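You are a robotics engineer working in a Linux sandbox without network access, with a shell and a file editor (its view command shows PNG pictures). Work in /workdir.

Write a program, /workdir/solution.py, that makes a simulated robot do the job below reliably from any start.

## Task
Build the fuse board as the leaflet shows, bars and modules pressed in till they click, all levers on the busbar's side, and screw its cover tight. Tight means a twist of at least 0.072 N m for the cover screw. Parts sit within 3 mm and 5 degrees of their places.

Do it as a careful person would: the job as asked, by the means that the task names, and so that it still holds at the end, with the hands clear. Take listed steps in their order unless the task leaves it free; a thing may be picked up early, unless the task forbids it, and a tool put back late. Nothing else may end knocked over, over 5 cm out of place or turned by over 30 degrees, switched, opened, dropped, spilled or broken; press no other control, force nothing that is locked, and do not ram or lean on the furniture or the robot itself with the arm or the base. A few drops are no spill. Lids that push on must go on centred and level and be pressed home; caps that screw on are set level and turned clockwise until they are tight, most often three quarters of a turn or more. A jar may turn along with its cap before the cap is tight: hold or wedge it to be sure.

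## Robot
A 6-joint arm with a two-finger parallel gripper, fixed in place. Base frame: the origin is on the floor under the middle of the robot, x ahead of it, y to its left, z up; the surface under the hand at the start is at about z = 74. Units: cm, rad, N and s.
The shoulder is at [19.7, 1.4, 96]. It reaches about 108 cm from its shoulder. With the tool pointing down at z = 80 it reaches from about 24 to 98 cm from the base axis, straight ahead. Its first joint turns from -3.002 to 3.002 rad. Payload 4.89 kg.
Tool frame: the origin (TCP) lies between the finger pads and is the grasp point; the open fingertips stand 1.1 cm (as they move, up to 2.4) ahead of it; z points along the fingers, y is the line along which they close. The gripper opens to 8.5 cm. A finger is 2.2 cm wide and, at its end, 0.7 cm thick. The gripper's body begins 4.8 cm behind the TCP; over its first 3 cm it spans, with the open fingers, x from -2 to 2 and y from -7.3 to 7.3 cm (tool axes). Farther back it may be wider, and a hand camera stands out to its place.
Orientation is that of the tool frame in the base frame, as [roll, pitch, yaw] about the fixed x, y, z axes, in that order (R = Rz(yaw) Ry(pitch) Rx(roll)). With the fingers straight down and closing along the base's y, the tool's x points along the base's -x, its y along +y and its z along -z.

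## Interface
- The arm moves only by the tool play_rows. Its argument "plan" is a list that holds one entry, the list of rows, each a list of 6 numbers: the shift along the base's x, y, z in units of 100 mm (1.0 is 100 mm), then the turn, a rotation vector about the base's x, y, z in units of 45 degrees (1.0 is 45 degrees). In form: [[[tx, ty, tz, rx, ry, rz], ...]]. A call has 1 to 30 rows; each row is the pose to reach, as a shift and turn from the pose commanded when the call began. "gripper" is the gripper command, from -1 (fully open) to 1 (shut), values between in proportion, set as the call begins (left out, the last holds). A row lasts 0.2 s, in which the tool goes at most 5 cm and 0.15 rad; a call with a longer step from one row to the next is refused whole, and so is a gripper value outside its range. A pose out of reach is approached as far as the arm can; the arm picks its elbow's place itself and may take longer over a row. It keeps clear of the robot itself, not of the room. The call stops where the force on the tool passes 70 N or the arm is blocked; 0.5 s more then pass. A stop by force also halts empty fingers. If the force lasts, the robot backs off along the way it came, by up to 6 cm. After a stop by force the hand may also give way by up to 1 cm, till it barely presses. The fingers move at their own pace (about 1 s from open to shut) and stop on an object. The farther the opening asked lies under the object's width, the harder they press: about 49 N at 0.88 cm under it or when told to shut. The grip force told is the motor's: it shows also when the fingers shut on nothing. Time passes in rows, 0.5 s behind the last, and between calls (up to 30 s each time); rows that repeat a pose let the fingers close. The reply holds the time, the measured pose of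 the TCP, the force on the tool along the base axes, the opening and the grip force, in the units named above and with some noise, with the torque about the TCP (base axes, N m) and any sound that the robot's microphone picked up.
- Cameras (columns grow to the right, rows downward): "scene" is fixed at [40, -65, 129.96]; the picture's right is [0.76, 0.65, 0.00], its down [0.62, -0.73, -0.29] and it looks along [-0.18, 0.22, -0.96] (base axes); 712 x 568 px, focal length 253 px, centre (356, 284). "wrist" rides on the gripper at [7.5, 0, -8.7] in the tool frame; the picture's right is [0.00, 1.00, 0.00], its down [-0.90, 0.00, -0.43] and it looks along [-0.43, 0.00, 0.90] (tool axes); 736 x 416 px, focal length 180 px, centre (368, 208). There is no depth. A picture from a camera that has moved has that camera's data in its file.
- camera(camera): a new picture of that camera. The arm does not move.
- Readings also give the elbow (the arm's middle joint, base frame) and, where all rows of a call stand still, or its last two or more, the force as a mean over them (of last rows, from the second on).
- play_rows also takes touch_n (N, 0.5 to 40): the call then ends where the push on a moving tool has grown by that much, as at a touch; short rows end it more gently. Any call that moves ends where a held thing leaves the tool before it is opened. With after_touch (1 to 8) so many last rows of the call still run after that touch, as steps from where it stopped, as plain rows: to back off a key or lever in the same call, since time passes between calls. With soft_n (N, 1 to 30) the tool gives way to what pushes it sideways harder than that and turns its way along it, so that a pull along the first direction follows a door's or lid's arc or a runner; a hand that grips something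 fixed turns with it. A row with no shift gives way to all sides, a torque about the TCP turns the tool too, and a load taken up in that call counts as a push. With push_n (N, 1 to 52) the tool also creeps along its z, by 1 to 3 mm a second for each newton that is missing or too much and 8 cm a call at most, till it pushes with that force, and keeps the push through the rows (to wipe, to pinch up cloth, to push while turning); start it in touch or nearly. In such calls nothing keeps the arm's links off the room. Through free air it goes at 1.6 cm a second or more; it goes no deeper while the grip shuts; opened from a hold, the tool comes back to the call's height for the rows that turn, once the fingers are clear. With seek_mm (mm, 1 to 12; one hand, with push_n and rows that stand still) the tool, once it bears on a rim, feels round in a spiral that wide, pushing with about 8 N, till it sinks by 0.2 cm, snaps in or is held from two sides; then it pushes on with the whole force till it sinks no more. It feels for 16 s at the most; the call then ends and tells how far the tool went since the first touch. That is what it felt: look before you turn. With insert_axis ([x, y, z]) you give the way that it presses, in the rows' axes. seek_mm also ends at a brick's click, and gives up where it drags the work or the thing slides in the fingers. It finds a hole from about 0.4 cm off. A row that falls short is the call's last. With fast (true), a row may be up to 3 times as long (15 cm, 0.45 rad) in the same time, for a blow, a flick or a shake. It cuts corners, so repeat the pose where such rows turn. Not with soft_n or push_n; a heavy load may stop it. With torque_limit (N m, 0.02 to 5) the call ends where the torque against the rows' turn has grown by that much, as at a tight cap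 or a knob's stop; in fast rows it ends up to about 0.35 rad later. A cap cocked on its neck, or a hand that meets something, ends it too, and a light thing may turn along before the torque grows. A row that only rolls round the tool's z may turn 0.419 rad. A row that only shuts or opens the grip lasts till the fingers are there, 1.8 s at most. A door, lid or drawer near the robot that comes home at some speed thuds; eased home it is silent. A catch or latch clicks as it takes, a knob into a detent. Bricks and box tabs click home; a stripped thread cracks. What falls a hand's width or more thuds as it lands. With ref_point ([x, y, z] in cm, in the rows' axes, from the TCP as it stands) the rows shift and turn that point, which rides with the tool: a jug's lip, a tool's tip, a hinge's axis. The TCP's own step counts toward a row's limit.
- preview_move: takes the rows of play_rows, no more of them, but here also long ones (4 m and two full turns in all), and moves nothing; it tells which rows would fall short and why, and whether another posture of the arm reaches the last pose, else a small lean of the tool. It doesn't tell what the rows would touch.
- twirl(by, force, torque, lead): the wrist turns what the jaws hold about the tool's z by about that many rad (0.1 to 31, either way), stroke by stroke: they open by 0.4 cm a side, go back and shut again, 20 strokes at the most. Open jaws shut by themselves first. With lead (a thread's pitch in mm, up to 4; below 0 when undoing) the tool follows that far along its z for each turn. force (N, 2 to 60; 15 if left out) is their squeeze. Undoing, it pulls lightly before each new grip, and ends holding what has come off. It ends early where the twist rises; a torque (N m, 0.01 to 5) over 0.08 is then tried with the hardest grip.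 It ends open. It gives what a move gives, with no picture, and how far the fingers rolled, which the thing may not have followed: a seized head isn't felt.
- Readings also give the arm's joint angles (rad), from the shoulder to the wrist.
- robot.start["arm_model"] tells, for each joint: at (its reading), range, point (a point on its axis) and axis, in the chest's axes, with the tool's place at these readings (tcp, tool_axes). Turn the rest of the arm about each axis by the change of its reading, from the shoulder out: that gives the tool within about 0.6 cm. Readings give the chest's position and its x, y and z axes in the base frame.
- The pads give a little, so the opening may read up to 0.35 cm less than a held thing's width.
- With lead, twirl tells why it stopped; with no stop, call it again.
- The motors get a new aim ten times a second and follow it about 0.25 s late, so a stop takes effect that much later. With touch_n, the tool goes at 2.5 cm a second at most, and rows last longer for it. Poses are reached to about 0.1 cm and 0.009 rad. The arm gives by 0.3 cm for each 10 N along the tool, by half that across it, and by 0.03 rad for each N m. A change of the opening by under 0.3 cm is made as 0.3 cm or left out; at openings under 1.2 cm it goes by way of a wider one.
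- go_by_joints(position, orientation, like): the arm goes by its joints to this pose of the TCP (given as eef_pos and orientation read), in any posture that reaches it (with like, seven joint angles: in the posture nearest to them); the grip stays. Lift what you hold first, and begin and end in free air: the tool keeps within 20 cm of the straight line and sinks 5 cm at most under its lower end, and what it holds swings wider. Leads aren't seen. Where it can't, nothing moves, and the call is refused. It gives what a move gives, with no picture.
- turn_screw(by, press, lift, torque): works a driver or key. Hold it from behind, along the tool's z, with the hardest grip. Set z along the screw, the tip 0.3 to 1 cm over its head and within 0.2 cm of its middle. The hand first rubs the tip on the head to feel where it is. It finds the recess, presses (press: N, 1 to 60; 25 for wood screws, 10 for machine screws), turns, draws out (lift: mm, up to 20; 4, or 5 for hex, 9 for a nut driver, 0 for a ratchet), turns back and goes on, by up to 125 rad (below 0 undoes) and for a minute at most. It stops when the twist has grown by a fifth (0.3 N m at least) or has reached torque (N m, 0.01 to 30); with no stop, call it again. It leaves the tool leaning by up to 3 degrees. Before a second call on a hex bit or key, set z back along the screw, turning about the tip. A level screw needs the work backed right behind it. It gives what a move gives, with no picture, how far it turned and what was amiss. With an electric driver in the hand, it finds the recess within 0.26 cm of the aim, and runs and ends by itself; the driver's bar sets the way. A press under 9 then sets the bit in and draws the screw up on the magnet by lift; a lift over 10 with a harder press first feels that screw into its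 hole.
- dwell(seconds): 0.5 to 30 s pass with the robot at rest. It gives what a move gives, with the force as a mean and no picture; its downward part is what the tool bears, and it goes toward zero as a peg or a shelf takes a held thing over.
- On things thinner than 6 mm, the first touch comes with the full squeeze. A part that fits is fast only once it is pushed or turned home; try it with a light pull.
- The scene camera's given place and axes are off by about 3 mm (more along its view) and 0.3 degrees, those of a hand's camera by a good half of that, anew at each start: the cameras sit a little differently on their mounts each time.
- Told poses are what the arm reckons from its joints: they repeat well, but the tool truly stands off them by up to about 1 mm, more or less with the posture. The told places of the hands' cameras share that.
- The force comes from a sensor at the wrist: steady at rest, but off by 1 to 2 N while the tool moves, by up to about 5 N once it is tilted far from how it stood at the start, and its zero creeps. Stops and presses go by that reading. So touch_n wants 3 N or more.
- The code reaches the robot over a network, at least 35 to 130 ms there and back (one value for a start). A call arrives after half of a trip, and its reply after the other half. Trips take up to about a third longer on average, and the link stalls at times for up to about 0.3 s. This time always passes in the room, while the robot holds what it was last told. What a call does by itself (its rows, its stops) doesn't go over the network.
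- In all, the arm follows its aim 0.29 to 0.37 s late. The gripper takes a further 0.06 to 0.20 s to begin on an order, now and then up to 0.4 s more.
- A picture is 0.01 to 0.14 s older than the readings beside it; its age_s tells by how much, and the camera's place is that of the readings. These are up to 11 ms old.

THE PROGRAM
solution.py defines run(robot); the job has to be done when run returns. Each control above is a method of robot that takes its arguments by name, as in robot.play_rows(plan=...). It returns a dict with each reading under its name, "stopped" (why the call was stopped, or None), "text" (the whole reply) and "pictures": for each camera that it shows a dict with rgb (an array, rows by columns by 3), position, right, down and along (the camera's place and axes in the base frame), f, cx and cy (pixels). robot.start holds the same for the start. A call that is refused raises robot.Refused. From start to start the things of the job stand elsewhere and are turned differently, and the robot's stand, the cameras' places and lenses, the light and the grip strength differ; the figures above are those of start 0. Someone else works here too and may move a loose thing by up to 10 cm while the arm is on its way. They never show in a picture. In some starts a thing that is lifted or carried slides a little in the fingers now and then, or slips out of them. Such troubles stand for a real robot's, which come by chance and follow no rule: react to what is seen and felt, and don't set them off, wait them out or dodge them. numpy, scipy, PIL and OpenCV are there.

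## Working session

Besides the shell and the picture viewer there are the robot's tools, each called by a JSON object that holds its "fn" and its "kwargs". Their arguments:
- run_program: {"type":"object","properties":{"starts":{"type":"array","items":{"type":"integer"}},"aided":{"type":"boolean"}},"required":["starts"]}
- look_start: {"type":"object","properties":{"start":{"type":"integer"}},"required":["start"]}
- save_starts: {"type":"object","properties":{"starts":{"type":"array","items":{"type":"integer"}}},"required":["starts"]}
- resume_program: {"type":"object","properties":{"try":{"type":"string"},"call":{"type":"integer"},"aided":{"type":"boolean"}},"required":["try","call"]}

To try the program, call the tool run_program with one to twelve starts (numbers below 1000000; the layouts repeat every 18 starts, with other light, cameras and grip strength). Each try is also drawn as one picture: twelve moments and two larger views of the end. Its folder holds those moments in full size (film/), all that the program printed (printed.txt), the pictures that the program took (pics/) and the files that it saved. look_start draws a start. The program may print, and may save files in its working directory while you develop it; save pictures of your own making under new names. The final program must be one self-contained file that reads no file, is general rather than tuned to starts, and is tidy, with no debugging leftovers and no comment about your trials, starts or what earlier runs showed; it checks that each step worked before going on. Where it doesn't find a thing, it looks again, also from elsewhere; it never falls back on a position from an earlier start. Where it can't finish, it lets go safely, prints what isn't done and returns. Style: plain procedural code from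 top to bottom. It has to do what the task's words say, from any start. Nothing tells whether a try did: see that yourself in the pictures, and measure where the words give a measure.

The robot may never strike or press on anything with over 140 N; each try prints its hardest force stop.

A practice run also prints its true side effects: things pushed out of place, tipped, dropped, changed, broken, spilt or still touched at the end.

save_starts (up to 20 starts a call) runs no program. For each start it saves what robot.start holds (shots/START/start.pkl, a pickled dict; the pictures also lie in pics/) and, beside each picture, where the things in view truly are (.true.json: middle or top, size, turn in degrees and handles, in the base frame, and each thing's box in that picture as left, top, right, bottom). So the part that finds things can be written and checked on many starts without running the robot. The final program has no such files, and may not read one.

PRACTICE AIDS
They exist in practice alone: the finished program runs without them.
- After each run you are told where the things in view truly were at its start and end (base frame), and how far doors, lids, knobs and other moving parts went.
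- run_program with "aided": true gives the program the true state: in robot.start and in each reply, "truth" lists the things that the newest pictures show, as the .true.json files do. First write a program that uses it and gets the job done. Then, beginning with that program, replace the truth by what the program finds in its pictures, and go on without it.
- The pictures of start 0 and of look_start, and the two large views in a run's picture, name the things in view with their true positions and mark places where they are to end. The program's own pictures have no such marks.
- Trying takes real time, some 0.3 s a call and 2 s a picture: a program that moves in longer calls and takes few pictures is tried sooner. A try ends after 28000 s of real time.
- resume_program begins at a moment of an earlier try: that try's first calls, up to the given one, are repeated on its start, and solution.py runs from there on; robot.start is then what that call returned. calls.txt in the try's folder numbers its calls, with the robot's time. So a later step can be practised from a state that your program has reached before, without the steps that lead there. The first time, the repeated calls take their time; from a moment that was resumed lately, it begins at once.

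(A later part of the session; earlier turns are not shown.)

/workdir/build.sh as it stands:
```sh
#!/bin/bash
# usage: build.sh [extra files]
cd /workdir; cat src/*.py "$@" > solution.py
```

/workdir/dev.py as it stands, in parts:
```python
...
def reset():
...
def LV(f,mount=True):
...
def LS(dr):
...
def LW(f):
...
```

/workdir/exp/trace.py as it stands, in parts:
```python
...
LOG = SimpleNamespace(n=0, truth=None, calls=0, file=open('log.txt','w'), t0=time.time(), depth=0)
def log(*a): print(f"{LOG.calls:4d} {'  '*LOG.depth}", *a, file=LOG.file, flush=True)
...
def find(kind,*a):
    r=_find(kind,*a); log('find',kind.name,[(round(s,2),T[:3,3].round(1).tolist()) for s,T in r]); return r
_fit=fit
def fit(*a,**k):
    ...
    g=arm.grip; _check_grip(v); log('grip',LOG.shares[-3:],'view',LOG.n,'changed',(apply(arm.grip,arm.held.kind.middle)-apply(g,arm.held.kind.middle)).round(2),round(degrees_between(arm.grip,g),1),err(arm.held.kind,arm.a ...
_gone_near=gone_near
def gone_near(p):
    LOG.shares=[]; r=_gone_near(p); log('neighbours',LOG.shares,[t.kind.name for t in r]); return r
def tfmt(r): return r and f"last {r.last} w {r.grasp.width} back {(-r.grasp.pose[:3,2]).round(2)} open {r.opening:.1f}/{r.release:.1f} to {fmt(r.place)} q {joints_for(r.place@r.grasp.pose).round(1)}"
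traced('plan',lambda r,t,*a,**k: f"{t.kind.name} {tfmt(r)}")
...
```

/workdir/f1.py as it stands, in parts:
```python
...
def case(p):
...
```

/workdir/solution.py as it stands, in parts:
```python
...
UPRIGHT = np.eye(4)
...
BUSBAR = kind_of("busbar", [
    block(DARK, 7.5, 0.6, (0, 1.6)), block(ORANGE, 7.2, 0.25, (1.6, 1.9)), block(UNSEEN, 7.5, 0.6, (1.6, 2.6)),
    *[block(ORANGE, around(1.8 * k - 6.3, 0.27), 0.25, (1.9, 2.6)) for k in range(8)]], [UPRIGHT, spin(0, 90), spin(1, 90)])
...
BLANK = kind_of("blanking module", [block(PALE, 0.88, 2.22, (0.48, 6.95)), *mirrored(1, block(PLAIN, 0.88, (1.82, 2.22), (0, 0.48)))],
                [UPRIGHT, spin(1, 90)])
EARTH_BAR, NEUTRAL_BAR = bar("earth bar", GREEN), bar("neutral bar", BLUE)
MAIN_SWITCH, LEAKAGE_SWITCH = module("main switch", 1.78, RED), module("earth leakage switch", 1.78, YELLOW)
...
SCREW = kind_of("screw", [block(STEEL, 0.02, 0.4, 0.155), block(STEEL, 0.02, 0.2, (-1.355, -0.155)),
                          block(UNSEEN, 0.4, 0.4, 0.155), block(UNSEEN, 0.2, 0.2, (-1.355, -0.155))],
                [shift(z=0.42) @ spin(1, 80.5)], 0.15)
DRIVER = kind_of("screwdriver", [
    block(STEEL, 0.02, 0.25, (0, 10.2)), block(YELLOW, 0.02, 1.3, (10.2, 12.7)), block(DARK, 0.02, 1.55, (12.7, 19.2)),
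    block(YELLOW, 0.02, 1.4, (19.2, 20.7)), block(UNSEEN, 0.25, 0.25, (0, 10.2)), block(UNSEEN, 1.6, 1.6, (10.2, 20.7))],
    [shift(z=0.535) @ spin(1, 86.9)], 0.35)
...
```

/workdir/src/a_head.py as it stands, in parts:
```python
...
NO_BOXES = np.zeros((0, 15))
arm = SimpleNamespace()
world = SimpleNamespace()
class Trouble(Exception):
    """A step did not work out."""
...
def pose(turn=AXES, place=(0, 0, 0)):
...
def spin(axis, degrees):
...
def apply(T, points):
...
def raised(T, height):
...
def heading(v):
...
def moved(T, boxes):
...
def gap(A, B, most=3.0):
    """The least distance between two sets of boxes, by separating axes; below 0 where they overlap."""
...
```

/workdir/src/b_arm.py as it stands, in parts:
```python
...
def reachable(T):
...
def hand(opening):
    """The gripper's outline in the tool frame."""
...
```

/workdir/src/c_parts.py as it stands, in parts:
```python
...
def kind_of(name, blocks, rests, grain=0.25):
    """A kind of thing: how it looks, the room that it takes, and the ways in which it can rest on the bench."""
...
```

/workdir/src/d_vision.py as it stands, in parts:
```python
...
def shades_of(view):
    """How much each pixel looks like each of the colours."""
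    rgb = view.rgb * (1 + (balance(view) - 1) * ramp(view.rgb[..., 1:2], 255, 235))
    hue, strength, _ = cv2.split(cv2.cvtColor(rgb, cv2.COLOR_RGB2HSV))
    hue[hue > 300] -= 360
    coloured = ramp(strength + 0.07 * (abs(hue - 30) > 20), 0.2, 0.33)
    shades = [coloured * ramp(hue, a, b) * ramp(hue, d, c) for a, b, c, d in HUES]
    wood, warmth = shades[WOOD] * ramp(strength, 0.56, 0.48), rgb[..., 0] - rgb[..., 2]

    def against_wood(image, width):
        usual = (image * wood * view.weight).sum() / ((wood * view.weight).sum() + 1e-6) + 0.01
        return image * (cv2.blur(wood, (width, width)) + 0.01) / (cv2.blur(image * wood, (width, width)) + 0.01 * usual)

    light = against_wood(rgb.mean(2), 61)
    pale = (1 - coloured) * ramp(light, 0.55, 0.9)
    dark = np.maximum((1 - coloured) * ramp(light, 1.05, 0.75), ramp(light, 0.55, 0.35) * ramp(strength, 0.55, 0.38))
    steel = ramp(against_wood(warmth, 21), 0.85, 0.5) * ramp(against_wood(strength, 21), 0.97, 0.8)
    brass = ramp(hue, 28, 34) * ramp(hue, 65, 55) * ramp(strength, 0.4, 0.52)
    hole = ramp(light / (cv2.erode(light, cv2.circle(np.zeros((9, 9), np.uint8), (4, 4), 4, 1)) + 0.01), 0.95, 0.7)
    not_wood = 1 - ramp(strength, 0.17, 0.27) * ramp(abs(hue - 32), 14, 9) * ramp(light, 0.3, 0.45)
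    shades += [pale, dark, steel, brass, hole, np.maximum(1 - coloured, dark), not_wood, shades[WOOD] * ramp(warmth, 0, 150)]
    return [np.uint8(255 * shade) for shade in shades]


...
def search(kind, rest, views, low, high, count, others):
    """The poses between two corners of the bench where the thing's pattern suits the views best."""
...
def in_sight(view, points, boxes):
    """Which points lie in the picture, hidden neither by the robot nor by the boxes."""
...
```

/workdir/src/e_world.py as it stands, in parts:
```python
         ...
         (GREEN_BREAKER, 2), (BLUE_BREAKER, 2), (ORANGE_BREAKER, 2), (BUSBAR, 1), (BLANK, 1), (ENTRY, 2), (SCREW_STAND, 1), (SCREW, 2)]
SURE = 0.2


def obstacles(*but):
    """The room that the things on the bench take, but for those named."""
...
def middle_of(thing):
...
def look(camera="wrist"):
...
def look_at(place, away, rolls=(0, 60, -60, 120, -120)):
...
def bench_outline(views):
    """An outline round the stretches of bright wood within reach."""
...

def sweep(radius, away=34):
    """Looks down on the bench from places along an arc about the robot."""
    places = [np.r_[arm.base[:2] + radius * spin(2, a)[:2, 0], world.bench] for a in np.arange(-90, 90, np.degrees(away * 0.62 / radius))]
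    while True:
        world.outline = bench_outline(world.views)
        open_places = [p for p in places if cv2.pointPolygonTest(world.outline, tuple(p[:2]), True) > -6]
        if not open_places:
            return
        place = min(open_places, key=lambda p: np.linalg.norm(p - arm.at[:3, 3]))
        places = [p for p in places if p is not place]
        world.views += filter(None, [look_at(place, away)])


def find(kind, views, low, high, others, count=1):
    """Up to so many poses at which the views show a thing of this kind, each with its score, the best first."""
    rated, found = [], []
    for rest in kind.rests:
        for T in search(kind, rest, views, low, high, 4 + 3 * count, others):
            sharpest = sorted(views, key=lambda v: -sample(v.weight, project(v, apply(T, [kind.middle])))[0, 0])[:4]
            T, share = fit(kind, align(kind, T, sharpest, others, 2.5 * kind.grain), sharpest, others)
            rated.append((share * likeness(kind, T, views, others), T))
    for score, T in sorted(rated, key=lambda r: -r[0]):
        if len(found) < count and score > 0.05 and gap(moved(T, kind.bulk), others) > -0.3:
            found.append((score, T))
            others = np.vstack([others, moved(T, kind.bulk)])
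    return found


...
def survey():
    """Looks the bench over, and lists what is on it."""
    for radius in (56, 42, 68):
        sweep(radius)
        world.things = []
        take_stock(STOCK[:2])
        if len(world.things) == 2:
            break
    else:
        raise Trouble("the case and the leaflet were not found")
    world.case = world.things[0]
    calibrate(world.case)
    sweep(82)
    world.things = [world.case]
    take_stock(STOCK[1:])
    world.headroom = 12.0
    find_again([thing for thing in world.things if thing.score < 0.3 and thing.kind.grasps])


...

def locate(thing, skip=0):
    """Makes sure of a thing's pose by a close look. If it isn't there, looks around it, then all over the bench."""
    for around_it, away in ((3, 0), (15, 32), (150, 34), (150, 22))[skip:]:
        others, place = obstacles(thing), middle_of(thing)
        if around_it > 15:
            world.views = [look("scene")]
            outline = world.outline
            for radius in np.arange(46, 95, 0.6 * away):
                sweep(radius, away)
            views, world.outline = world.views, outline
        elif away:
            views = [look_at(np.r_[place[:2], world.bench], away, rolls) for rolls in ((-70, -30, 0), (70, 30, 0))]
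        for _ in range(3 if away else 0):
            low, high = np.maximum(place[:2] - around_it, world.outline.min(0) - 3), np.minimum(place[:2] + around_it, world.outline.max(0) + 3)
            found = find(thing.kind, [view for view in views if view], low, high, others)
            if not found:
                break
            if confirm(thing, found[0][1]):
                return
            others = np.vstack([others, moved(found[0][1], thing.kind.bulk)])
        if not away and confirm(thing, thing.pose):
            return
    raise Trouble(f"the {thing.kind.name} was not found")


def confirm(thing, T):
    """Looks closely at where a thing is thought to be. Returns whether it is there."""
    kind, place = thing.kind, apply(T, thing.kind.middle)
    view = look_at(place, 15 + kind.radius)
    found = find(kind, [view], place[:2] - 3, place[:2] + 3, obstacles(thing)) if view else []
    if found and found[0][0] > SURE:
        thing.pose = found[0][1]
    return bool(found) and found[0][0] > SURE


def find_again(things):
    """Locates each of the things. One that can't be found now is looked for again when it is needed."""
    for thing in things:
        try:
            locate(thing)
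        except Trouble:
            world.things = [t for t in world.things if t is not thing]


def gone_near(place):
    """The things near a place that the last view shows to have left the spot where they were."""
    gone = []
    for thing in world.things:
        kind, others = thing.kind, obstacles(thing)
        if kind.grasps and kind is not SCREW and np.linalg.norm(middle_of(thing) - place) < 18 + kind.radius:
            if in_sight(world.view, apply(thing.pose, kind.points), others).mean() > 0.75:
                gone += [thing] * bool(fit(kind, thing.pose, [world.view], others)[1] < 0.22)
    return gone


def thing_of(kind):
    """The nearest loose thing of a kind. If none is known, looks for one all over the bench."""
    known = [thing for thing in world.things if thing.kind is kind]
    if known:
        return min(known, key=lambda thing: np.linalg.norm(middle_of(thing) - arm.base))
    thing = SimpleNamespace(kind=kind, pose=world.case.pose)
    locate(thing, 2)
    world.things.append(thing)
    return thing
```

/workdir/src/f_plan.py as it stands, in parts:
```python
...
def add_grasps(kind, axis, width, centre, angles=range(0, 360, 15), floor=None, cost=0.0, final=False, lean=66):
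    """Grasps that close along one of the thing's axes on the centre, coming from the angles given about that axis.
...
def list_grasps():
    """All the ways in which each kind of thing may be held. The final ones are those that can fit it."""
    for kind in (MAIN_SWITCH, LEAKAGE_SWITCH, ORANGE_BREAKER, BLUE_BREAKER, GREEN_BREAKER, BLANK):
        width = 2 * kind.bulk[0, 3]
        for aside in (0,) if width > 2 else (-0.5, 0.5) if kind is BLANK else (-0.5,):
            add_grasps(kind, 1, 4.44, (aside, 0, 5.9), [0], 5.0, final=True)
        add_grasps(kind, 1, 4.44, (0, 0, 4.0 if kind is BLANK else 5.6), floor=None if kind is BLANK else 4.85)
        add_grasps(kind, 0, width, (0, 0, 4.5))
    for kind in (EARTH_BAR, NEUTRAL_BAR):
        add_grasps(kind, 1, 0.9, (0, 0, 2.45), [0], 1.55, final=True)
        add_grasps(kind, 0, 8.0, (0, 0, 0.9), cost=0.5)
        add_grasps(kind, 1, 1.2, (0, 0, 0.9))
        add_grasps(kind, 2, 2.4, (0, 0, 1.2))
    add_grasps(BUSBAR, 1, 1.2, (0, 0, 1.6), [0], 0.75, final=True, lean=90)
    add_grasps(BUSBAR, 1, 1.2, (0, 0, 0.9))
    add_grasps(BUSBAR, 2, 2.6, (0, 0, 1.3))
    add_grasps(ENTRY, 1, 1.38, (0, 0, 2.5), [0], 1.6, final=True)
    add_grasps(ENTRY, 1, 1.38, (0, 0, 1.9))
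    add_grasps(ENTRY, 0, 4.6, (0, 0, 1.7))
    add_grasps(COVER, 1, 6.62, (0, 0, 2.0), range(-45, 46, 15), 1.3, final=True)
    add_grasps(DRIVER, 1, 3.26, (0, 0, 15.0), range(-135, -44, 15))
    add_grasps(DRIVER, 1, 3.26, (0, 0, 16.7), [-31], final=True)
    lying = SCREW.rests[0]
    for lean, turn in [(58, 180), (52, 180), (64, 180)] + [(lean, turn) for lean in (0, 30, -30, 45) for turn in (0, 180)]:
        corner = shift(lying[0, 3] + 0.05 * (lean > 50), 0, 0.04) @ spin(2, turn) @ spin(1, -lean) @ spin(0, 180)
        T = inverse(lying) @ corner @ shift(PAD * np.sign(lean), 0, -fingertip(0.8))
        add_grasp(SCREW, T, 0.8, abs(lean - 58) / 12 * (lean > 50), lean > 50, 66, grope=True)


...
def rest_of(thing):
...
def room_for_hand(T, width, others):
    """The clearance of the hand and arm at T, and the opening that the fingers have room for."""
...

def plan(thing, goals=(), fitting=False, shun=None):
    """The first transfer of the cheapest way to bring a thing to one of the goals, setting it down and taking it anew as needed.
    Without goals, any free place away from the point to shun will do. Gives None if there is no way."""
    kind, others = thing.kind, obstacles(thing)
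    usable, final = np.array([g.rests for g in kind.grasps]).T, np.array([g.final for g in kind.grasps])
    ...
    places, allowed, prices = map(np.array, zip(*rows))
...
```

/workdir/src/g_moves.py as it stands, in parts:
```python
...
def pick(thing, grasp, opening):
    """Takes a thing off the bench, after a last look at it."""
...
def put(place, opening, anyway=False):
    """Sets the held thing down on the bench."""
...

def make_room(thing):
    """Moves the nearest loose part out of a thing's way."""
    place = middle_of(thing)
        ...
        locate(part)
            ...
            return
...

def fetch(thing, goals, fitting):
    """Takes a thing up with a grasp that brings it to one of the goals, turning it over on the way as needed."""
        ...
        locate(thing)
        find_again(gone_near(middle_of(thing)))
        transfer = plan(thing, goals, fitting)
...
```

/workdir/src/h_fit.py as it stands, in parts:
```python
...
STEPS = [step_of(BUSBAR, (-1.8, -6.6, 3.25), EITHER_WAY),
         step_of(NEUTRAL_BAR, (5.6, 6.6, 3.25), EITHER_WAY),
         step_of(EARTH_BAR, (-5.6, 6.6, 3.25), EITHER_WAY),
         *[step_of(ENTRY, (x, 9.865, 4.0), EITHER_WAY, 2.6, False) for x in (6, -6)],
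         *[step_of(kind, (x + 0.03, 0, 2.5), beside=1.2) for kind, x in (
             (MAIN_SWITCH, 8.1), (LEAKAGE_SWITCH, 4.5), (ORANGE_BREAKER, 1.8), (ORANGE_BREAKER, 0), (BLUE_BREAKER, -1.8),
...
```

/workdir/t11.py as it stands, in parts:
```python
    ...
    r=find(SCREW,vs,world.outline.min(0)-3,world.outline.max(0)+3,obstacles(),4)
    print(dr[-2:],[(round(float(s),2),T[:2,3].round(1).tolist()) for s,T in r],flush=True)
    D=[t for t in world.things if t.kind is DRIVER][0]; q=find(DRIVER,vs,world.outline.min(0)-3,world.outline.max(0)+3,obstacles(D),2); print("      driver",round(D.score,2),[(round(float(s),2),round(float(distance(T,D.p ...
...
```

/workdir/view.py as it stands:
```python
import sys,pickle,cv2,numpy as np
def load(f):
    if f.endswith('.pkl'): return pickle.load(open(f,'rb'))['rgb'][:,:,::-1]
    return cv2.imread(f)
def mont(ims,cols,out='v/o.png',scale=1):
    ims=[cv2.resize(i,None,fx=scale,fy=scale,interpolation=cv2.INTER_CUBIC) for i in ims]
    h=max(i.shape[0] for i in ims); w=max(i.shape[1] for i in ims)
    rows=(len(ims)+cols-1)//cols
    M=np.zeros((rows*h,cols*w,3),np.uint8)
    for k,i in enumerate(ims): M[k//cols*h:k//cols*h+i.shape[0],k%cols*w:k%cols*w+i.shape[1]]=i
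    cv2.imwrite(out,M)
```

```bash
cd /workdir && python - <<'E'
s=open('src/e_world.py').read()
a=s.index('def locate'); b=s.index('def gone_near')
s=s[:a]+'''def confirm(thing, T):
    """Looks closely at where a thing is thought to be. Returns whether it is there."""
    kind, place = thing.kind, apply(T, thing.kind.middle)
    view = look_at(place, 15 + kind.radius)
    found = find(kind, [view], place[:2] - 3, place[:2] + 3, obstacles(thing)) if view else []
    there = bool(found) and found[0][0] > (0.33 if kind is SCREW else 0.2)
    if there:
        thing.pose = found[0][1]
    return there


def seek(thing, views, place=np.zeros(3), around_it=300):
    """Looks closely at the likeliest spots that the views show for a thing, till it is found."""
    low, high = np.maximum(place[:2] - around_it, world.outline.min(0) - 3), np.minimum(place[:2] + around_it, world.outline.max(0) + 3)
    return (low < high - 2).all() and any(confirm(thing, T) for _, T in find(thing.kind, views, low, high, obstacles(thing), 4))


def seek_nearby(thing):
    place = np.r_[middle_of(thing)[:2], world.bench]
    views = [look_at(place, 32, rolls) for rolls in ((-70, -30, 0), (70, 30, 0))]
    return seek(thing, [view for view in views if view], place, 16)


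def seek_everywhere(thing):
    for away, radii in ((34, (56, 82)), (24, (48, 62, 76, 90))):
        world.views = [look("scene")]
        for radius in radii:
            sweep(radius, away, world.outline)
        if seek(thing, world.views):
            return True
    return False


def locate(thing):
    """Makes sure of a thing's pose by a close look. If it isn't there, looks around it, then all over the bench."""
    if not (confirm(thing, thing.pose) or seek_nearby(thing) or seek_everywhere(thing)):
        raise Trouble(f"the {thing.kind.name} was not found")


def forget(thing):
    world.things = [t for t in world.things if t is not thing]


'''+s[b:]
s=s.replace('''    find_again([thing for thing in world.things if thing.score < 0.3 and thing.kind.grasps])
''','''    for thing in world.things:
        doubtful = thing.kind is SCREW or thing.kind.grasps and thing.score < 0.25
        if doubtful and not confirm(thing, thing.pose) and not seek(thing, world.views):
            forget(thing)
''')
s=s.replace('''    locate(thing, 2)
''','''    if not seek_everywhere(thing):
        raise Trouble(f"the {kind.name} was not found")
''')
a=s.index('def gone_near'); b=s.index('def thing_of')
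s=s[:a]+'''def check_around(place):
    """Finds anew each thing near a place that the last view shows to have left its spot. Returns whether all were in their spots."""
    gone = []
    for thing in world.things:
        kind, others = thing.kind, obstacles(thing)
        if kind.grasps and kind is not SCREW and thing is not arm.held and np.linalg.norm(middle_of(thing) - place) < 18 + kind.radius:
            if in_sight(world.view, apply(thing.pose, kind.points), others).mean() > 0.75:
                gone += [thing] * bool(fit(kind, thing.pose, [world.view], others)[1] < 0.22)
    for thing in gone:
        if not (seek_nearby(thing) or seek_everywhere(thing)):
            forget(thing)
    return not gone


'''+s[b:]
a=s.index('def sweep'); b=s.index('def find(')
s=s[:a]+'''def sweep(radius, away=34, outline=None):
    """Looks down on the bench from places along an arc about the robot. Without an outline, finds the bench's as it goes."""
    places = [np.r_[arm.base[:2] + radius * spin(2, a)[:2, 0], world.bench] for a in np.arange(-90, 90, np.degrees(away * 0.62 / radius))]
    while True:
        world.outline = bench_outline(world.views) if outline is None else outline
        open_places = [p for p in places if cv2.pointPolygonTest(world.outline, tuple(p[:2]), True) > -6]
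        if not open_places:
            return
        place = min(open_places, key=lambda p: np.linalg.norm(p - arm.at[:3, 3]))
        places = [p for p in places if p is not place]
        world.views += filter(None, [look_at(place, away)])


'''+s[b:]
s=s.replace("SURE = 0.2\n","")
open('src/e_world.py','w').write(s)
s=open('src/g_moves.py').read()
s=s.replace("find_again(gone_near(middle_of(thing)))","check_around(middle_of(thing))")
open('src/g_moves.py','w').write(s)
s=open('src/h_fit.py').read()
s=s.replace("    world.things = [t for t in world.things if t is not thing]\n","    forget(thing)\n")
open('src/h_fit.py','w').write(s)
s=open('exp/trace.py').read()
a=s.index('_gone_near=gone_near'); b=s.index('def tfmt')
s=s[:a]+'''_check_around=check_around
def check_around(p):
    LOG.shares=[]; r=_check_around(p); log('neighbours',LOG.shares[:14],r); return r
'''+s[b:]
s=s.replace("[(round(s,2),T[:3,3]","[(round(float(s),2),T[:2,3]")
open('exp/trace.py','w').write(s)
E
cat > t10.py <<'E'
from dev import *
import re
for dr in sorted(glob.glob('runs/025_*')):
    L=[l for l in open(dr+'/log.txt') if 'confirm screw True' in l]
    reset(); LS(dr); LW(dr+'/world.pkl'); o=[]
    for l in L:
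        n=int(re.search(r'view (\d+)',l).group(1)); p=np.array(re.search(r'\[(.*?)\]',l).group(1).split(),float)
        v=LV(f'{dr}/view_{n:03d}.pkl'); r=find(SCREW,[v],p[:2]-3,p[:2]+3,NO_BOXES)
        o.append((p[:2].round().tolist(),r and (round(float(r[0][0]),2),round(float(heading(r[0][1][:3,2]))))))
    print(dr[-2:],o)
E
python t10.py
cat > t12.py <<'E'
from dev import *
list_grasps()
def simulate(th,goals,fitting):
    out=[]
    for _ in range(5):
        r=plan(th,goals,fitting)
        if not r: return out+['FAIL'],None
        out.append(f"{r.grasp.width:.1f}@{np.degrees(np.arccos(-(th.pose@r.grasp.pose)[2,2])):.0f}>{np.degrees(np.arccos(-(r.place@r.grasp.pose)[2,2])):.0f}")
        if r.last: return out,r
        th.pose=r.place
    return out+['LOOP'],None
for dr in sorted(glob.glob('runs/02[45]_*'))[int(sys.argv[1])::2]:
    reset(); s,vs=LS(dr); w=LW(dr+'/world.pkl'); case=world.case; t=time.time(); line_=[]
    if '024' in dr: world.outline=bench_outline(vs+[LV(f,False) for f in sorted(glob.glob(dr+'/view_*'))]); arm.load=NO_BOXES
    for step in STEPS:
        c=[t for t in world.things if t.kind is step.kind]
        if not c: continue
        th=thing_of(step.kind)
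        out,r=simulate(th,[case.pose@step.site@spin(2,a) for a in step.turns],True)
        if len(out)>1 or 'FAIL' in out or not out[0].endswith('@0>0'): line_.append(step.kind.name[:7]+':'+','.join(out))
        forget(th)
        if step.kind is not SCREW: case.kind=kind_of('case',case.kind.blocks+[(c,b+step.site[:3,3]) for c,b in step.kind.blocks],[UPRIGHT],.5)
    print(dr[-2:],round(time.time()-t),'s',' | '.join(line_),flush=True)
E
export OMP_NUM_THREADS=1 OPENBLAS_NUM_THREADS=1; python t12.py 0 > v/a.txt & python t12.py 1 > v/b.txt; wait; cat v/a.txt v/b.txt
```

```text
42 []
43 [([77.0, 13.0], (0.43, 2)), ([52.0, -13.0], (0.12, 141))]
44 [([59.0, -18.0], (0.48, 67))]
45 [([75.0, 6.0], (0.61, 22)), ([59.0, -18.0], (0.5, 20))]
46 [([65.0, -27.0], (0.48, 58)), ([31.0, -104.0], (0.22, -124))]
47 [([40.0, -100.0], (0.24, 44)), ([72.0, -6.0], (0.43, 36))]
48 [([55.0, -31.0], (0.47, -23)), ([61.0, -33.0], (0.61, -39))]
49 [([86.0, -59.0], [])]
50 [([69.0, -3.0], (0.38, 47)), ([36.0, -96.0], (0.16, -46))]
51 [([78.0, -81.0], (0.06, -139)), ([75.0, -84.0], [])]
52 [([51.0, -24.0], (0.21, 137)), ([28.0, -36.0], (0.13, 1))]
53 [([40.0, -29.0], (0.66, 85)), ([41.0, -25.0], (0.5, -79))]
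36 4 s neutral:8.0@45>45,0.9@0>0 | earth b:8.0@45>45,0.9@0>0 | main sw:4.4@45>45,4.4@0>0 | earth l:FAIL | orange :FAIL | orange :FAIL | blue le:4.4@nan>0 | green l:1.8@15>15,4.4@0>0 | blankin:4.4@45>45,4.4@0>0 | screw:FAIL
38 4 s neutral:8.0@45>45,0.9@0>0 | earth b:8.0@45>45,0.9@0>0 | main sw:4.4@0>0,4.4@45>45,4.4@0>0 | earth l:4.4@0>0,4.4@45>45,4.4@0>0 | orange :FAIL | blankin:4.4@45>45,4.4@0>0 | cover:6.6@15>15 | screw:FAIL | screw:FAIL
40 5 s busbar:2.6@30>60,1.2@90>0 | neutral:2.4@15>15,8.0@45>45,0.9@0>0 | earth b:2.4@0>0,8.0@45>45,0.9@0>0 | earth l:4.4@nan>0,4.4@45>45,4.4@0>0 | blankin:4.4@30>60,4.4@0>0 | screw:0.8@nan>0,0.8@64>17 | screw:FAIL
42 5 s busbar:2.6@45>45,1.2@90>0 | neutral:2.4@0>0,8.0@45>45,0.9@0>0 | earth b:2.4@0>0,8.0@45>45,0.9@0>0 | earth l:4.4@30>60,4.4@0>0 | orange :4.4@nan>0 | green l:1.8@15>15,4.4@0>0 | blankin:4.4@45>45,4.4@0>0 | screw:0.8@0>0,0.8@64>17 | screw:0.8@nan>0,0.8@64>17
44 3 s neutral:8.0@45>45,0.9@0>0 | earth b:8.0@45>45,0.9@0>0 | cable e:1.4@nan>0 | main sw:4.4@30>60,4.4@0>0 | earth l:4.4@30>60,4.4@0>0 | blue le:1.8@15>15,4.4@0>0 | blankin:4.4@0>0,4.4@45>45,4.4@0>0 | cover:6.6@15>15 | screw:0.8@64>17
46 6 s busbar:2.6@45>45,1.2@90>0 | neutral:2.4@0>0,8.0@45>45,0.9@0>0 | earth b:2.4@nan>0,8.0@45>45,0.9@0>0 | earth l:FAIL | blue le:4.4@nan>0 | green l:4.4@nan>0 | green l:1.8@15>15,4.4@0>0 | blankin:4.4@15>15,4.4@45>45,4.4@0>0 | screw:0.8@0>0,0.8@64>17 | screw:FAIL
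48 4 s busbar:2.6@30>60,1.2@90>0 | neutral:FAIL | earth b:8.0@45>45,0.9@0>0 | main sw:4.4@0>0,4.4@45>45,4.4@0>0 | earth l:4.4@30>60,4.4@0>0 | blue le:1.8@15>15,4.4@0>0 | blankin:4.4@45>45,4.4@0>0 | screw:0.8@nan>0,0.8@64>17 | screw:0.8@0>0,0.8@64>17
50 4 s busbar:2.6@30>60,1.2@90>0 | neutral:8.0@45>45,0.9@0>0 | earth b:8.0@0>0,8.0@45>45,0.9@0>0 | main sw:4.4@nan>0,4.4@45>45,4.4@0>0 | earth l:4.4@0>0,4.4@45>45,4.4@0>0 | green l:4.4@nan>0 | screw:0.8@64>17 | screw:0.8@30>30,0.8@64>17
52 4 s busbar:2.6@15>15,2.6@45>45,1.2@90>0 | neutral:8.0@30>60,0.9@0>0 | earth b:2.4@15>15,8.0@45>45,0.9@0>0 | cable e:4.6@0>0,1.4@0>0 | main sw:4.4@30>60,4.4@0>0 | earth l:FAIL | blankin:4.4@45>45,4.4@0>0 | screw:0.8@0>0,0.8@64>17 | screw:0.8@nan>0,0.8@64>17
37 8 s busbar:2.6@45>45,1.2@45>45,1.2@0>0 | neutral:8.0@30>60,0.9@0>0 | earth b:2.4@15>15,8.0@45>45,0.9@0>0 | earth l:4.4@30>60,4.4@0>0 | blankin:4.4@0>0,4.4@45>45,4.4@0>0 | screw:0.8@0>0,0.8@64>17 | screw:0.8@0>0,0.8@64>17
39 5 s busbar:2.6@15>15,2.6@45>45,1.2@90>0 | neutral:8.0@45>45,0.9@0>0 | earth b:2.4@0>0,8.0@45>45,0.9@0>0 | main sw:4.4@30>60,4.4@0>0 | earth l:FAIL | orange :1.8@15>15,4.4@0>0 | orange :FAIL | blue le:4.4@0>0,4.4@45>45,4.4@0>0 | green l:1.8@30>30,4.4@0>0 | blankin:FAIL | cover:6.6@45>45 | screw:FAIL | screw:FAIL
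41 5 s busbar:FAIL | neutral:2.4@0>0,8.0@45>45,0.9@0>0 | earth b:2.4@15>15,8.0@45>45,0.9@0>0 | main sw:4.4@0>0,4.4@45>45,4.4@0>0 | earth l:4.4@30>60,4.4@0>0 | blue le:4.4@nan>0 | blue le:4.4@30>30,4.4@0>0 | green l:4.4@30>30,4.4@0>0 | blankin:4.4@45>45,4.4@0>0 | screw:FAIL | screw:FAIL
43 4 s busbar:2.6@30>60,1.2@90>0 | neutral:8.0@45>45,0.9@0>0 | earth b:8.0@30>60,0.9@0>0 | main sw:4.4@nan>0 | earth l:4.4@0>0,4.4@45>45,4.4@0>0 | blankin:4.4@45>45,4.4@0>0 | screw:0.8@0>0,0.8@64>17 | screw:0.8@0>0,0.8@64>17
45 6 s busbar:2.6@30>60,1.2@90>0 | neutral:2.4@30>30,8.0@45>45,0.9@0>0 | earth b:8.0@30>60,0.9@0>0 | main sw:4.4@30>60,4.4@0>0 | earth l:4.4@30>60,4.4@0>0 | blankin:4.4@45>45,4.4@0>0 | screw:0.8@0>0,0.8@64>17 | screw:0.8@0>0,0.8@64>17
47 9 s busbar:2.6@15>15,2.6@45>45,1.2@90>0 | neutral:2.4@0>0,8.0@30>60,0.9@0>0 | earth b:2.4@0>0,8.0@30>60,0.9@0>0 | cable e:1.4@nan>0 | main sw:4.4@15>15,4.4@30>60,4.4@0>0 | earth l:4.4@0>0,4.4@45>45,4.4@0>0 | orange :4.4@nan>0 | green l:4.4@nan>0 | blankin:4.4@30>30,4.4@45>45,4.4@0>0 | screw:0.8@0>0,0.8@64>17 | screw:FAIL
49 4 s busbar:2.6@0>0,2.6@45>45,1.2@90>0 | neutral:8.0@45>45,0.9@0>0 | earth b:8.0@30>60,0.9@0>0 | main sw:4.4@0>0,4.4@30>60,4.4@0>0 | earth l:4.4@30>60,4.4@0>0 | blue le:4.4@nan>0 | blankin:4.4@45>45,4.4@0>0 | cover:6.6@45>45 | screw:0.8@0>0,0.8@64>17 | screw:FAIL
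51 6 s busbar:2.6@30>60,1.2@45>45,1.2@0>0 | neutral:8.0@45>45,0.9@0>0 | earth b:2.4@0>0,8.0@60>30,0.9@0>0 | main sw:4.4@30>60,4.4@0>0 | earth l:4.4@30>60,4.4@0>0 | orange :4.4@nan>0 | blankin:4.4@0>0,4.4@45>45,4.4@0>0 | screw:FAIL | screw:FAIL
53 4 s busbar:2.6@15>15,2.6@45>45,1.2@90>0 | neutral:2.4@15>15,8.0@45>45,0.9@0>0 | earth b:2.4@0>0,8.0@45>45,0.9@0>0 | main sw:4.4@30>60,4.4@0>0 | earth l:4.4@0>0,4.4@45>45,4.4@0>0 | blankin:4.4@30>60,4.4@0>0 | screw:0.8@0>0,0.8@64>17 | screw:0.8@30>30,0.8@64>17/workdir/t12.py:8: RuntimeWarning: invalid value encountered in arccos
  out.append(f"{r.grasp.width:.1f}@{np.degrees(np.arccos(-(th.pose@r.grasp.pose)[2,2])):.0f}>{np.degrees(np.arccos(-(r.place@r.grasp.pose)[2,2])):.0f}")
/workdir/t12.py:8: RuntimeWarning: invalid value encountered in arccos
  out.append(f"{r.grasp.width:.1f}@{np.degrees(np.arccos(-(th.pose@r.grasp.pose)[2,2])):.0f}>{np.degrees(np.arccos(-(r.place@r.grasp.pose)[2,2])):.0f}")
```

```bash
cd /workdir && sed -i 's/ramp(abs(hue - 32), 14, 9) \* ramp(light, 0.3, 0.45)/ramp(abs(hue - 32), 14, 9) * ramp(np.maximum(light, strength), 0.28, 0.38)/' src/d_vision.py && python t10.py | paste -sd' ' | sed 's/\.0,/,/g; s/\.0\]/]/g'
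cat > t13.py <<'E'
from dev import *
list_grasps()
for dr,kind in (('024_start36',LEAKAGE_SWITCH),('025_start46',LEAKAGE_SWITCH),('025_start48',NEUTRAL_BAR),('025_start52',LEAKAGE_SWITCH),('024_start39',LEAKAGE_SWITCH),('024_start41',BUSBAR)):
    dr='runs/'+dr; reset(); s,vs=LS(dr); w=LW(dr+'/world.pkl'); th=thing_of(kind); k=rest_of(th)
    print(dr,fmt if 0 else th.pose[:3,3].round(1),'r',np.linalg.norm((middle_of(th)-arm.base)[:2]).round(1))
    for g in kind.grasps:
        if g.rests[k]:
            T=th.pose@g.pose; L=raised(T,13-(th.pose[2,3]-74))
            if reachable(T):
                near=min(((round(gap(moved(T,hand(g.width+.9 if g.width<7 else 8.5)),moved(t.pose,t.kind.bulk)),1),t.kind.name) for t in world.things if t is not th))
                print('   ',g.width,round(np.degrees(np.arccos(min(1,-T[2,2])))),reachable(L),np.round(room_for_hand(T,g.width,obstacles(th)),2),near)
E
python t13.py
```

```text
42 [] 43 [([77, 13], (0.43, 2)), ([52, -13], (0.13, 39))] 44 [([59, -18], (0.48, 67))] 45 [([75, 6], (0.61, 22)), ([59, -18], (0.5, 20))] 46 [([65, -27], (0.48, 58)), ([31, -104], (0.22, -124))] 47 [([40, -100], (0.24, 44)), ([72, -6], (0.43, 36))] 48 [([55, -31], (0.47, -23)), ([61, -33], (0.61, -39))] 49 [([86, -59], (0.1, 49))] 50 [([69, -3], (0.46, -139)), ([36, -96], (0.28, -43))] 51 [([78, -81], (0.11, 49)), ([75, -84], (0.08, -141))] 52 [([51, -24], (0.27, -25)), ([28, -36], (0.13, 1))] 53 [([40, -29], (0.66, 85)), ([41, -25], (0.5, -79))]
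runs/024_start36 [ 33.6 -82.9  75.8] r 90.7
runs/025_start46 [ 53.1 -85.6  75.8] r 95.0
    4.44 60 True [-4.17  5.34] (np.float64(-2.4), 'green lever breaker')
    4.44 45 True [-2.15  5.34] (np.float64(-1.8), 'green lever breaker')
    4.44 45 True [-2.15  5.34] (np.float64(-1.8), 'green lever breaker')
    4.44 30 True [-2.15  5.34] (np.float64(-1.8), 'green lever breaker')
    4.44 30 True [-2.15  5.34] (np.float64(-1.8), 'green lever breaker')
    4.44 15 True [-0.93  5.34] (np.float64(-0.8), 'green lever breaker')
    4.44 15 True [-0.93  5.34] (np.float64(-0.8), 'green lever breaker')
runs/025_start48 [ 44.  -93.1  74.6] r 99.7
    8.0 30 False [0.53 8.52] (np.float64(0.5), 'blue lever breaker')
    8.0 30 False [-1.57  8.52] (np.float64(-1.6), 'blue lever breaker')
    8.0 45 True [-1.4   8.52] (np.float64(-1.4), 'blue lever breaker')
    8.0 45 True [-2.66  8.52] (np.float64(-2.7), 'blue lever breaker')
    8.0 60 True [-3.77  8.52] (np.float64(-2.5), 'blue lever breaker')
    2.4 60 True [-2.   3.3] (np.float64(-0.0), 'green lever breaker')
    2.4 45 True [0.1 3.3] (np.float64(0.1), 'green lever breaker')
    2.4 45 True [0.1 3.3] (np.float64(0.1), 'green lever breaker')
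    2.4 30 False [1.95 4.  ] (np.float64(2.0), 'green lever breaker')
    2.4 30 False [1.95 4.  ] (np.float64(2.0), 'green lever breaker')
runs/025_start52 [ 43.2 -77.4  75.8] r 89.7
    4.44 0 False [2.   6.04] (3.0, 'blanking module')
    4.44 0 False [2.   6.04] (3.0, 'blanking module')
runs/024_start39 [ 32.  -81.9  75.8] r 89.7
    4.44 0 False [2.   6.04] (3.0, 'blanking module')
    4.44 0 False [2.   6.04] (3.0, 'blanking module')
runs/024_start41 [ 38.8 -41.8  74.6] r 51.8
    2.6 0 True [-0.59  3.5 ] (np.float64(-0.6), 'case')
    2.6 0 True [-0.59  3.5 ] (np.float64(-0.6), 'case')
    2.6 15 True [-0.94  3.5 ] (np.float64(-0.9), 'case')
    2.6 15 True [-0.94  3.5 ] (np.float64(-0.9), 'case')
    2.6 30 True [-1.52  3.5 ] (np.float64(-1.5), 'case')
    2.6 30 True [-1.52  3.5 ] (np.float64(-1.5), 'case')
    2.6 45 True [-2.43  3.5 ] (np.float64(-2.4), 'case')
    2.6 45 True [-2.43  3.5 ] (np.float64(-2.4), 'case')
    2.6 60 True [-2.9  3.5] (np.float64(-2.4), 'case')
    2.6 60 True [-0.77  3.5 ] (np.float64(-0.8), 'case')
    2.6 45 True [-0.59  3.5 ] (np.float64(-0.6), 'case')
    2.6 45 True [-0.59  3.5 ] (np.float64(-0.6), 'case')
    2.6 30 True [-0.19  3.5 ] (np.float64(-0.2), 'case')
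    2.6 30 True [-0.19  3.5 ] (np.float64(-0.2), 'case')
    2.6 15 True [-0.2  3.5] (np.float64(-0.2), 'case')
    2.6 15 True [-0.2  3.5] (np.float64(-0.2), 'case')
```

```bash
cd /workdir && python - <<'E'
s=open('src/f_plan.py').read()
s=s.replace('''        add_grasps(kind, 0, width, (0, 0, 4.5))
''','''        add_grasps(kind, 0, width, (0, 0, 4.5))
        for end in (-3.5, 3.5) * (kind is not BLANK):
            add_grasps(kind, 2, 4.68, (0, end + np.sign(end) * 0.3, 2.34), cost=1.0)
    add_grasps(BLANK, 2, 6.47, (0, 0, 3.715), cost=1.0)
''')
s=s.replace('''        add_grasps(kind, 2, 2.4, (0, 0, 1.2))
''','''        for along in (-2.5, 0, 2.5):
            add_grasps(kind, 2, 2.4, (along, 0, 1.2), cost=0.2 * abs(along))
''')
s=s.replace('''    add_grasps(BUSBAR, 1, 1.2, (0, 0, 0.9))
    add_grasps(BUSBAR, 2, 2.6, (0, 0, 1.3))
''','''    for along in (-5.4, 0, 5.4):
        add_grasps(BUSBAR, 1, 1.2, (along, 0, 0.9), cost=0.2 * abs(along))
        add_grasps(BUSBAR, 2, 2.6, (along, 0, 1.3), cost=0.2 * abs(along))
''')
s=s.replace("def plan(thing, goals=(), fitting=False, shun=None):","def plan(thing, goals=(), fitting=False, shun=None, without=None):")
s=s.replace("kind, others = thing.kind, obstacles(thing)\n    usable","kind, others = thing.kind, obstacles(thing, without)\n    usable")
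open('src/f_plan.py','w').write(s)
s=open('src/g_moves.py').read()
a=s.index('def make_room'); b=s.index('def fetch')
s=s[:a]+'''def make_room(thing, goals, fitting):
    """Moves a loose part out of a thing's way: one that alone blocks it, else the nearest."""
    place = middle_of(thing)
    parts = [t for t in world.things if t is not thing and t.kind.grasps and t.kind is not DRIVER]
    parts = sorted(parts, key=lambda t: np.linalg.norm(middle_of(t) - place))[:6]
    for part in sorted(parts, key=lambda t: not plan(thing, goals, fitting, without=t)):
        locate(part)
        transfer = plan(part, shun=place)
        if transfer:
            pick(part, transfer.grasp, transfer.opening)
            put(transfer.place, transfer.release)
            locate(part)
            return
    raise Trouble(f"there is no way to take the {thing.kind.name}")


'''+s[b:]
s=s.replace("make_room(thing)\n","make_room(thing, goals, fitting)\n")
open('src/g_moves.py','w').write(s)
s=open('t12.py').read()
s=s.replace("np.arccos(-(th.pose@r.grasp.pose)[2,2])","np.arccos(min(1,-(th.pose@r.grasp.pose)[2,2]))").replace("np.arccos(-(r.place@r.grasp.pose)[2,2])","np.arccos(min(1,-(r.place@r.grasp.pose)[2,2]))")
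s=s.replace("if len(out)>1 or 'FAIL' in out or not out[0].endswith('@0>0')","if step.kind is not SCREW and (len(out)>3 or 'FAIL' in out or '4.7' in out[0] or '6.5' in out[0] or step.kind is BUSBAR)")
open('t12.py','w').write(s)
E
export OMP_NUM_THREADS=1 OPENBLAS_NUM_THREADS=1; python t12.py 0 > v/a.txt & python t12.py 1 > v/b.txt; wait; cat v/a.txt v/b.txt; ./build.sh exp/trace.py
```

```text
36 6 s busbar:1.2@0>0 | earth l:4.7@0>0,4.4@45>45,4.4@0>0 | orange :FAIL | orange :FAIL
38 5 s busbar:1.2@0>0 | orange :FAIL
40 6 s busbar:2.6@30>60,1.2@90>0
42 6 s busbar:2.6@45>45,1.2@90>0
44 5 s busbar:1.2@0>0
46 7 s busbar:2.6@45>45,1.2@90>0 | earth l:4.7@15>15,4.4@45>45,4.4@0>0
48 6 s busbar:2.6@30>60,1.2@90>0
50 6 s busbar:2.6@30>60,1.2@90>0
52 5 s busbar:2.6@45>45,1.2@90>0 | earth l:4.7@0>0,4.4@45>45,4.4@0>0
37 9 s busbar:2.6@45>45,1.2@45>45,1.2@0>0
39 7 s busbar:2.6@15>15,2.6@45>45,1.2@90>0 | earth l:4.7@0>0,4.4@30>60,4.4@0>0 | orange :FAIL | blankin:FAIL
41 8 s busbar:2.6@15>15,2.6@30>60,1.2@90>0
43 5 s busbar:2.6@30>60,1.2@90>0
45 8 s busbar:2.6@30>60,1.2@90>0
47 10 s busbar:2.6@15>15,2.6@45>45,1.2@90>0
49 5 s busbar:2.6@30>60,1.2@90>0
51 7 s busbar:2.6@30>60,1.2@45>45,1.2@0>0
53 5 s busbar:2.6@15>15,2.6@45>45,1.2@90>0
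```

{"fn": "run_program", "kwargs": {"starts": [40,43], "aided": true}}

```text
start 40: the program ran to its end; ended at 1703 s after 926 calls; force stops 0; side effects: none; picture: runs/026_start40/film.png
truly, at the start (base frame, cm): fuse board case middle [65.3, -38.3, 77.7], turned -134.0 degrees; cable entry middle [45.1, -35.2, 75.7], turned -117.0 degrees; cable entry middle [52.2, -23.3, 75.7], turned 178.0 degrees; fuse board cover middle [91.8, -19.6, 75.3], turned -138.0 degrees; earth bar middle [19.9, -64.3, 74.6], turned 5.0 degrees; neutral bar middle [55.7, -77.4, 74.6], turned -55.0 degrees; busbar middle [33.8, -48.7, 74.6], turned -159.0 degrees; main switch middle [52.5, -53.6, 77.9], turned 52.0 degrees; earth leakage switch middle [58.4, -67.5, 75.8], turned -57.0 degrees; orange lever breaker middle [29.8, -67.5, 77.9], turned -132.0 degrees; orange lever breaker middle [48.0, -58.6, 77.9], turned -134.0 degrees; blue lever breaker middle [41.2, -58.2, 77.9], turned -132.0 degrees; blue lever breaker middle [36.8, -76.9, 77.9], turned -101.0 degrees; green lever breaker middle [45.3, -67.8, 77.9], turned -140.0 degrees; green lever breaker middle [34.3, -63.4, 77.9], turned -131.0 degrees; blanking module middle [58.2, -17.7, 74.9], turned -130.0 degrees
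truly, at the end (base frame, cm): fuse board case middle [65.3, -38.3, 77.7], turned -134.0 degrees; cable entry middle [45.1, -35.2, 75.7], turned -117.0 degrees; cable entry middle [52.2, -23.3, 75.7], turned 178.0 degrees; fuse board cover middle [91.8, -19.6, 75.3], turned -138.0 degrees; earth bar middle [19.9, -64.3, 74.6], turned 5.0 degrees; neutral bar middle [71.0, -12.9, 75.2], turned -60.0 degrees; busbar middle [61.7, -32.8, 78.8], turned 46.0 degrees; main switch middle [52.5, -53.6, 77.9], turned 52.0 degrees; earth leakage switch middle [58.4, -67.5, 75.8], turned -57.0 degrees; orange lever breaker middle [29.8, -67.5, 77.9], turned -132.0 degrees; orange lever breaker middle [48.0, -58.6, 77.9], turned -134.0 degrees; blue lever breaker middle [41.2, -58.2, 77.9], turned -132.0 degrees; blue lever breaker middle [36.8, -76.9, 77.9], turned -101.0 degrees; green lever breaker middle [45.3, -67.8, 77.9], turned -140.0 degrees; green lever breaker middle [34.3, -63.4, 77.9], turned -131.0 degrees; blanking module middle [58.2, -17.7, 74.9], turned -130.0 degrees
The busbar is in its place, but was not heard to click.
Trouble: the neutral bar was not found.
Trouble: the neutral bar was not found.
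Trouble: the neutral bar was not found.
Trouble: the neutral bar was not found.
Trouble: the neutral bar was not found.
Trouble: the neutral bar was not found.
Trouble: the neutral bar was not found.
Not done: fitting the neutral bar, fitting the earth bar, fitting the cable entry, fitting the cable entry, fitting the main switch, fitting the earth leakage switch, fitting the orange lever breaker, fitting the orange lever breaker, fitting the blue lever breaker, fitting the blue lever breaker, fitting the green lever breaker, fitting the green lever breaker, fitting the blanking module, fitting the cover, fitting the screw, fitting the screw.

start 43: the program ran to its end; ended at 1761 s after 934 calls; force stops 0; side effects: none; picture: runs/026_start43/film.png
truly, at the start (base frame, cm): fuse board case middle [57.8, -34.9, 77.7], turned -143.0 degrees; cable entry middle [63.7, -8.5, 75.7], turned -113.0 degrees; cable entry middle [50.7, -13.2, 75.7], turned 140.0 degrees; fuse board cover middle [89.2, -7.9, 75.3], turned 38.0 degrees; earth bar middle [27.3, -44.6, 74.6], turned -48.0 degrees; neutral bar middle [13.1, -54.6, 74.6], turned -170.0 degrees; busbar middle [40.2, -24.6, 74.6], turned 50.0 degrees; main switch middle [32.5, -39.8, 77.9], turned -148.0 degrees; earth leakage switch middle [23.8, -71.1, 75.8], turned 88.0 degrees; orange lever breaker middle [27.4, -57.4, 77.9], turned -133.0 degrees; orange lever breaker middle [42.0, -47.5, 77.9], turned -117.0 degrees; blue lever breaker middle [37.3, -49.9, 77.9], turned -127.0 degrees; blue lever breaker middle [49.5, -67.6, 77.9], turned -148.0 degrees; green lever breaker middle [34.8, -67.6, 77.9], turned -103.0 degrees; green lever breaker middle [36.0, -59.4, 77.9],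 turned -145.0 degrees; blanking module middle [56.5, -5.5, 74.9], turned -2.0 degrees
truly, at the end (base frame, cm): fuse board case middle [57.7, -34.9, 77.7], turned -143.0 degrees; cable entry middle [63.7, -8.5, 75.7], turned -113.0 degrees; cable entry middle [50.7, -13.2, 75.7], turned 140.0 degrees; fuse board cover middle [89.2, -7.9, 75.3], turned 38.0 degrees; earth bar middle [27.3, -44.6, 74.6], turned -48.0 degrees; neutral bar middle [70.1, -16.0, 75.2], turned -46.0 degrees; busbar middle [55.3, -28.7, 78.5], turned 37.0 degrees; main switch middle [32.5, -39.8, 77.9], turned -148.0 degrees; earth leakage switch middle [23.8, -71.1, 75.8], turned 88.0 degrees; orange lever breaker middle [27.4, -57.4, 77.9], turned -133.0 degrees; orange lever breaker middle [42.0, -47.5, 77.9], turned -117.0 degrees; blue lever breaker middle [37.3, -49.9, 77.9], turned -127.0 degrees; blue lever breaker middle [49.5, -67.6, 77.9], turned -148.0 degrees; green lever breaker middle [34.8, -67.6, 77.9], turned -103.0 degrees; green lever breaker middle [36.0, -59.4, 77.9], turned -145.0 degrees; blanking module middle [56.5, -5.5, 74.9], turned -2.0 degrees
Trouble: the neutral bar was not found.
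Trouble: the neutral bar was not found.
Trouble: the neutral bar was not found.
Trouble: the neutral bar was not found.
Trouble: the neutral bar was not found.
Trouble: the neutral bar was not found.
Trouble: the neutral bar was not found.
Not done: fitting the neutral bar, fitting the earth bar, fitting the cable entry, fitting the cable entry, fitting the main switch, fitting the earth leakage switch, fitting the orange lever breaker, fitting the orange lever breaker, fitting the blue lever breaker, fitting the blue lever breaker, fitting the green lever breaker, fitting the green lever breaker, fitting the blanking module, fitting the cover, fitting the screw, fitting the screw.
```

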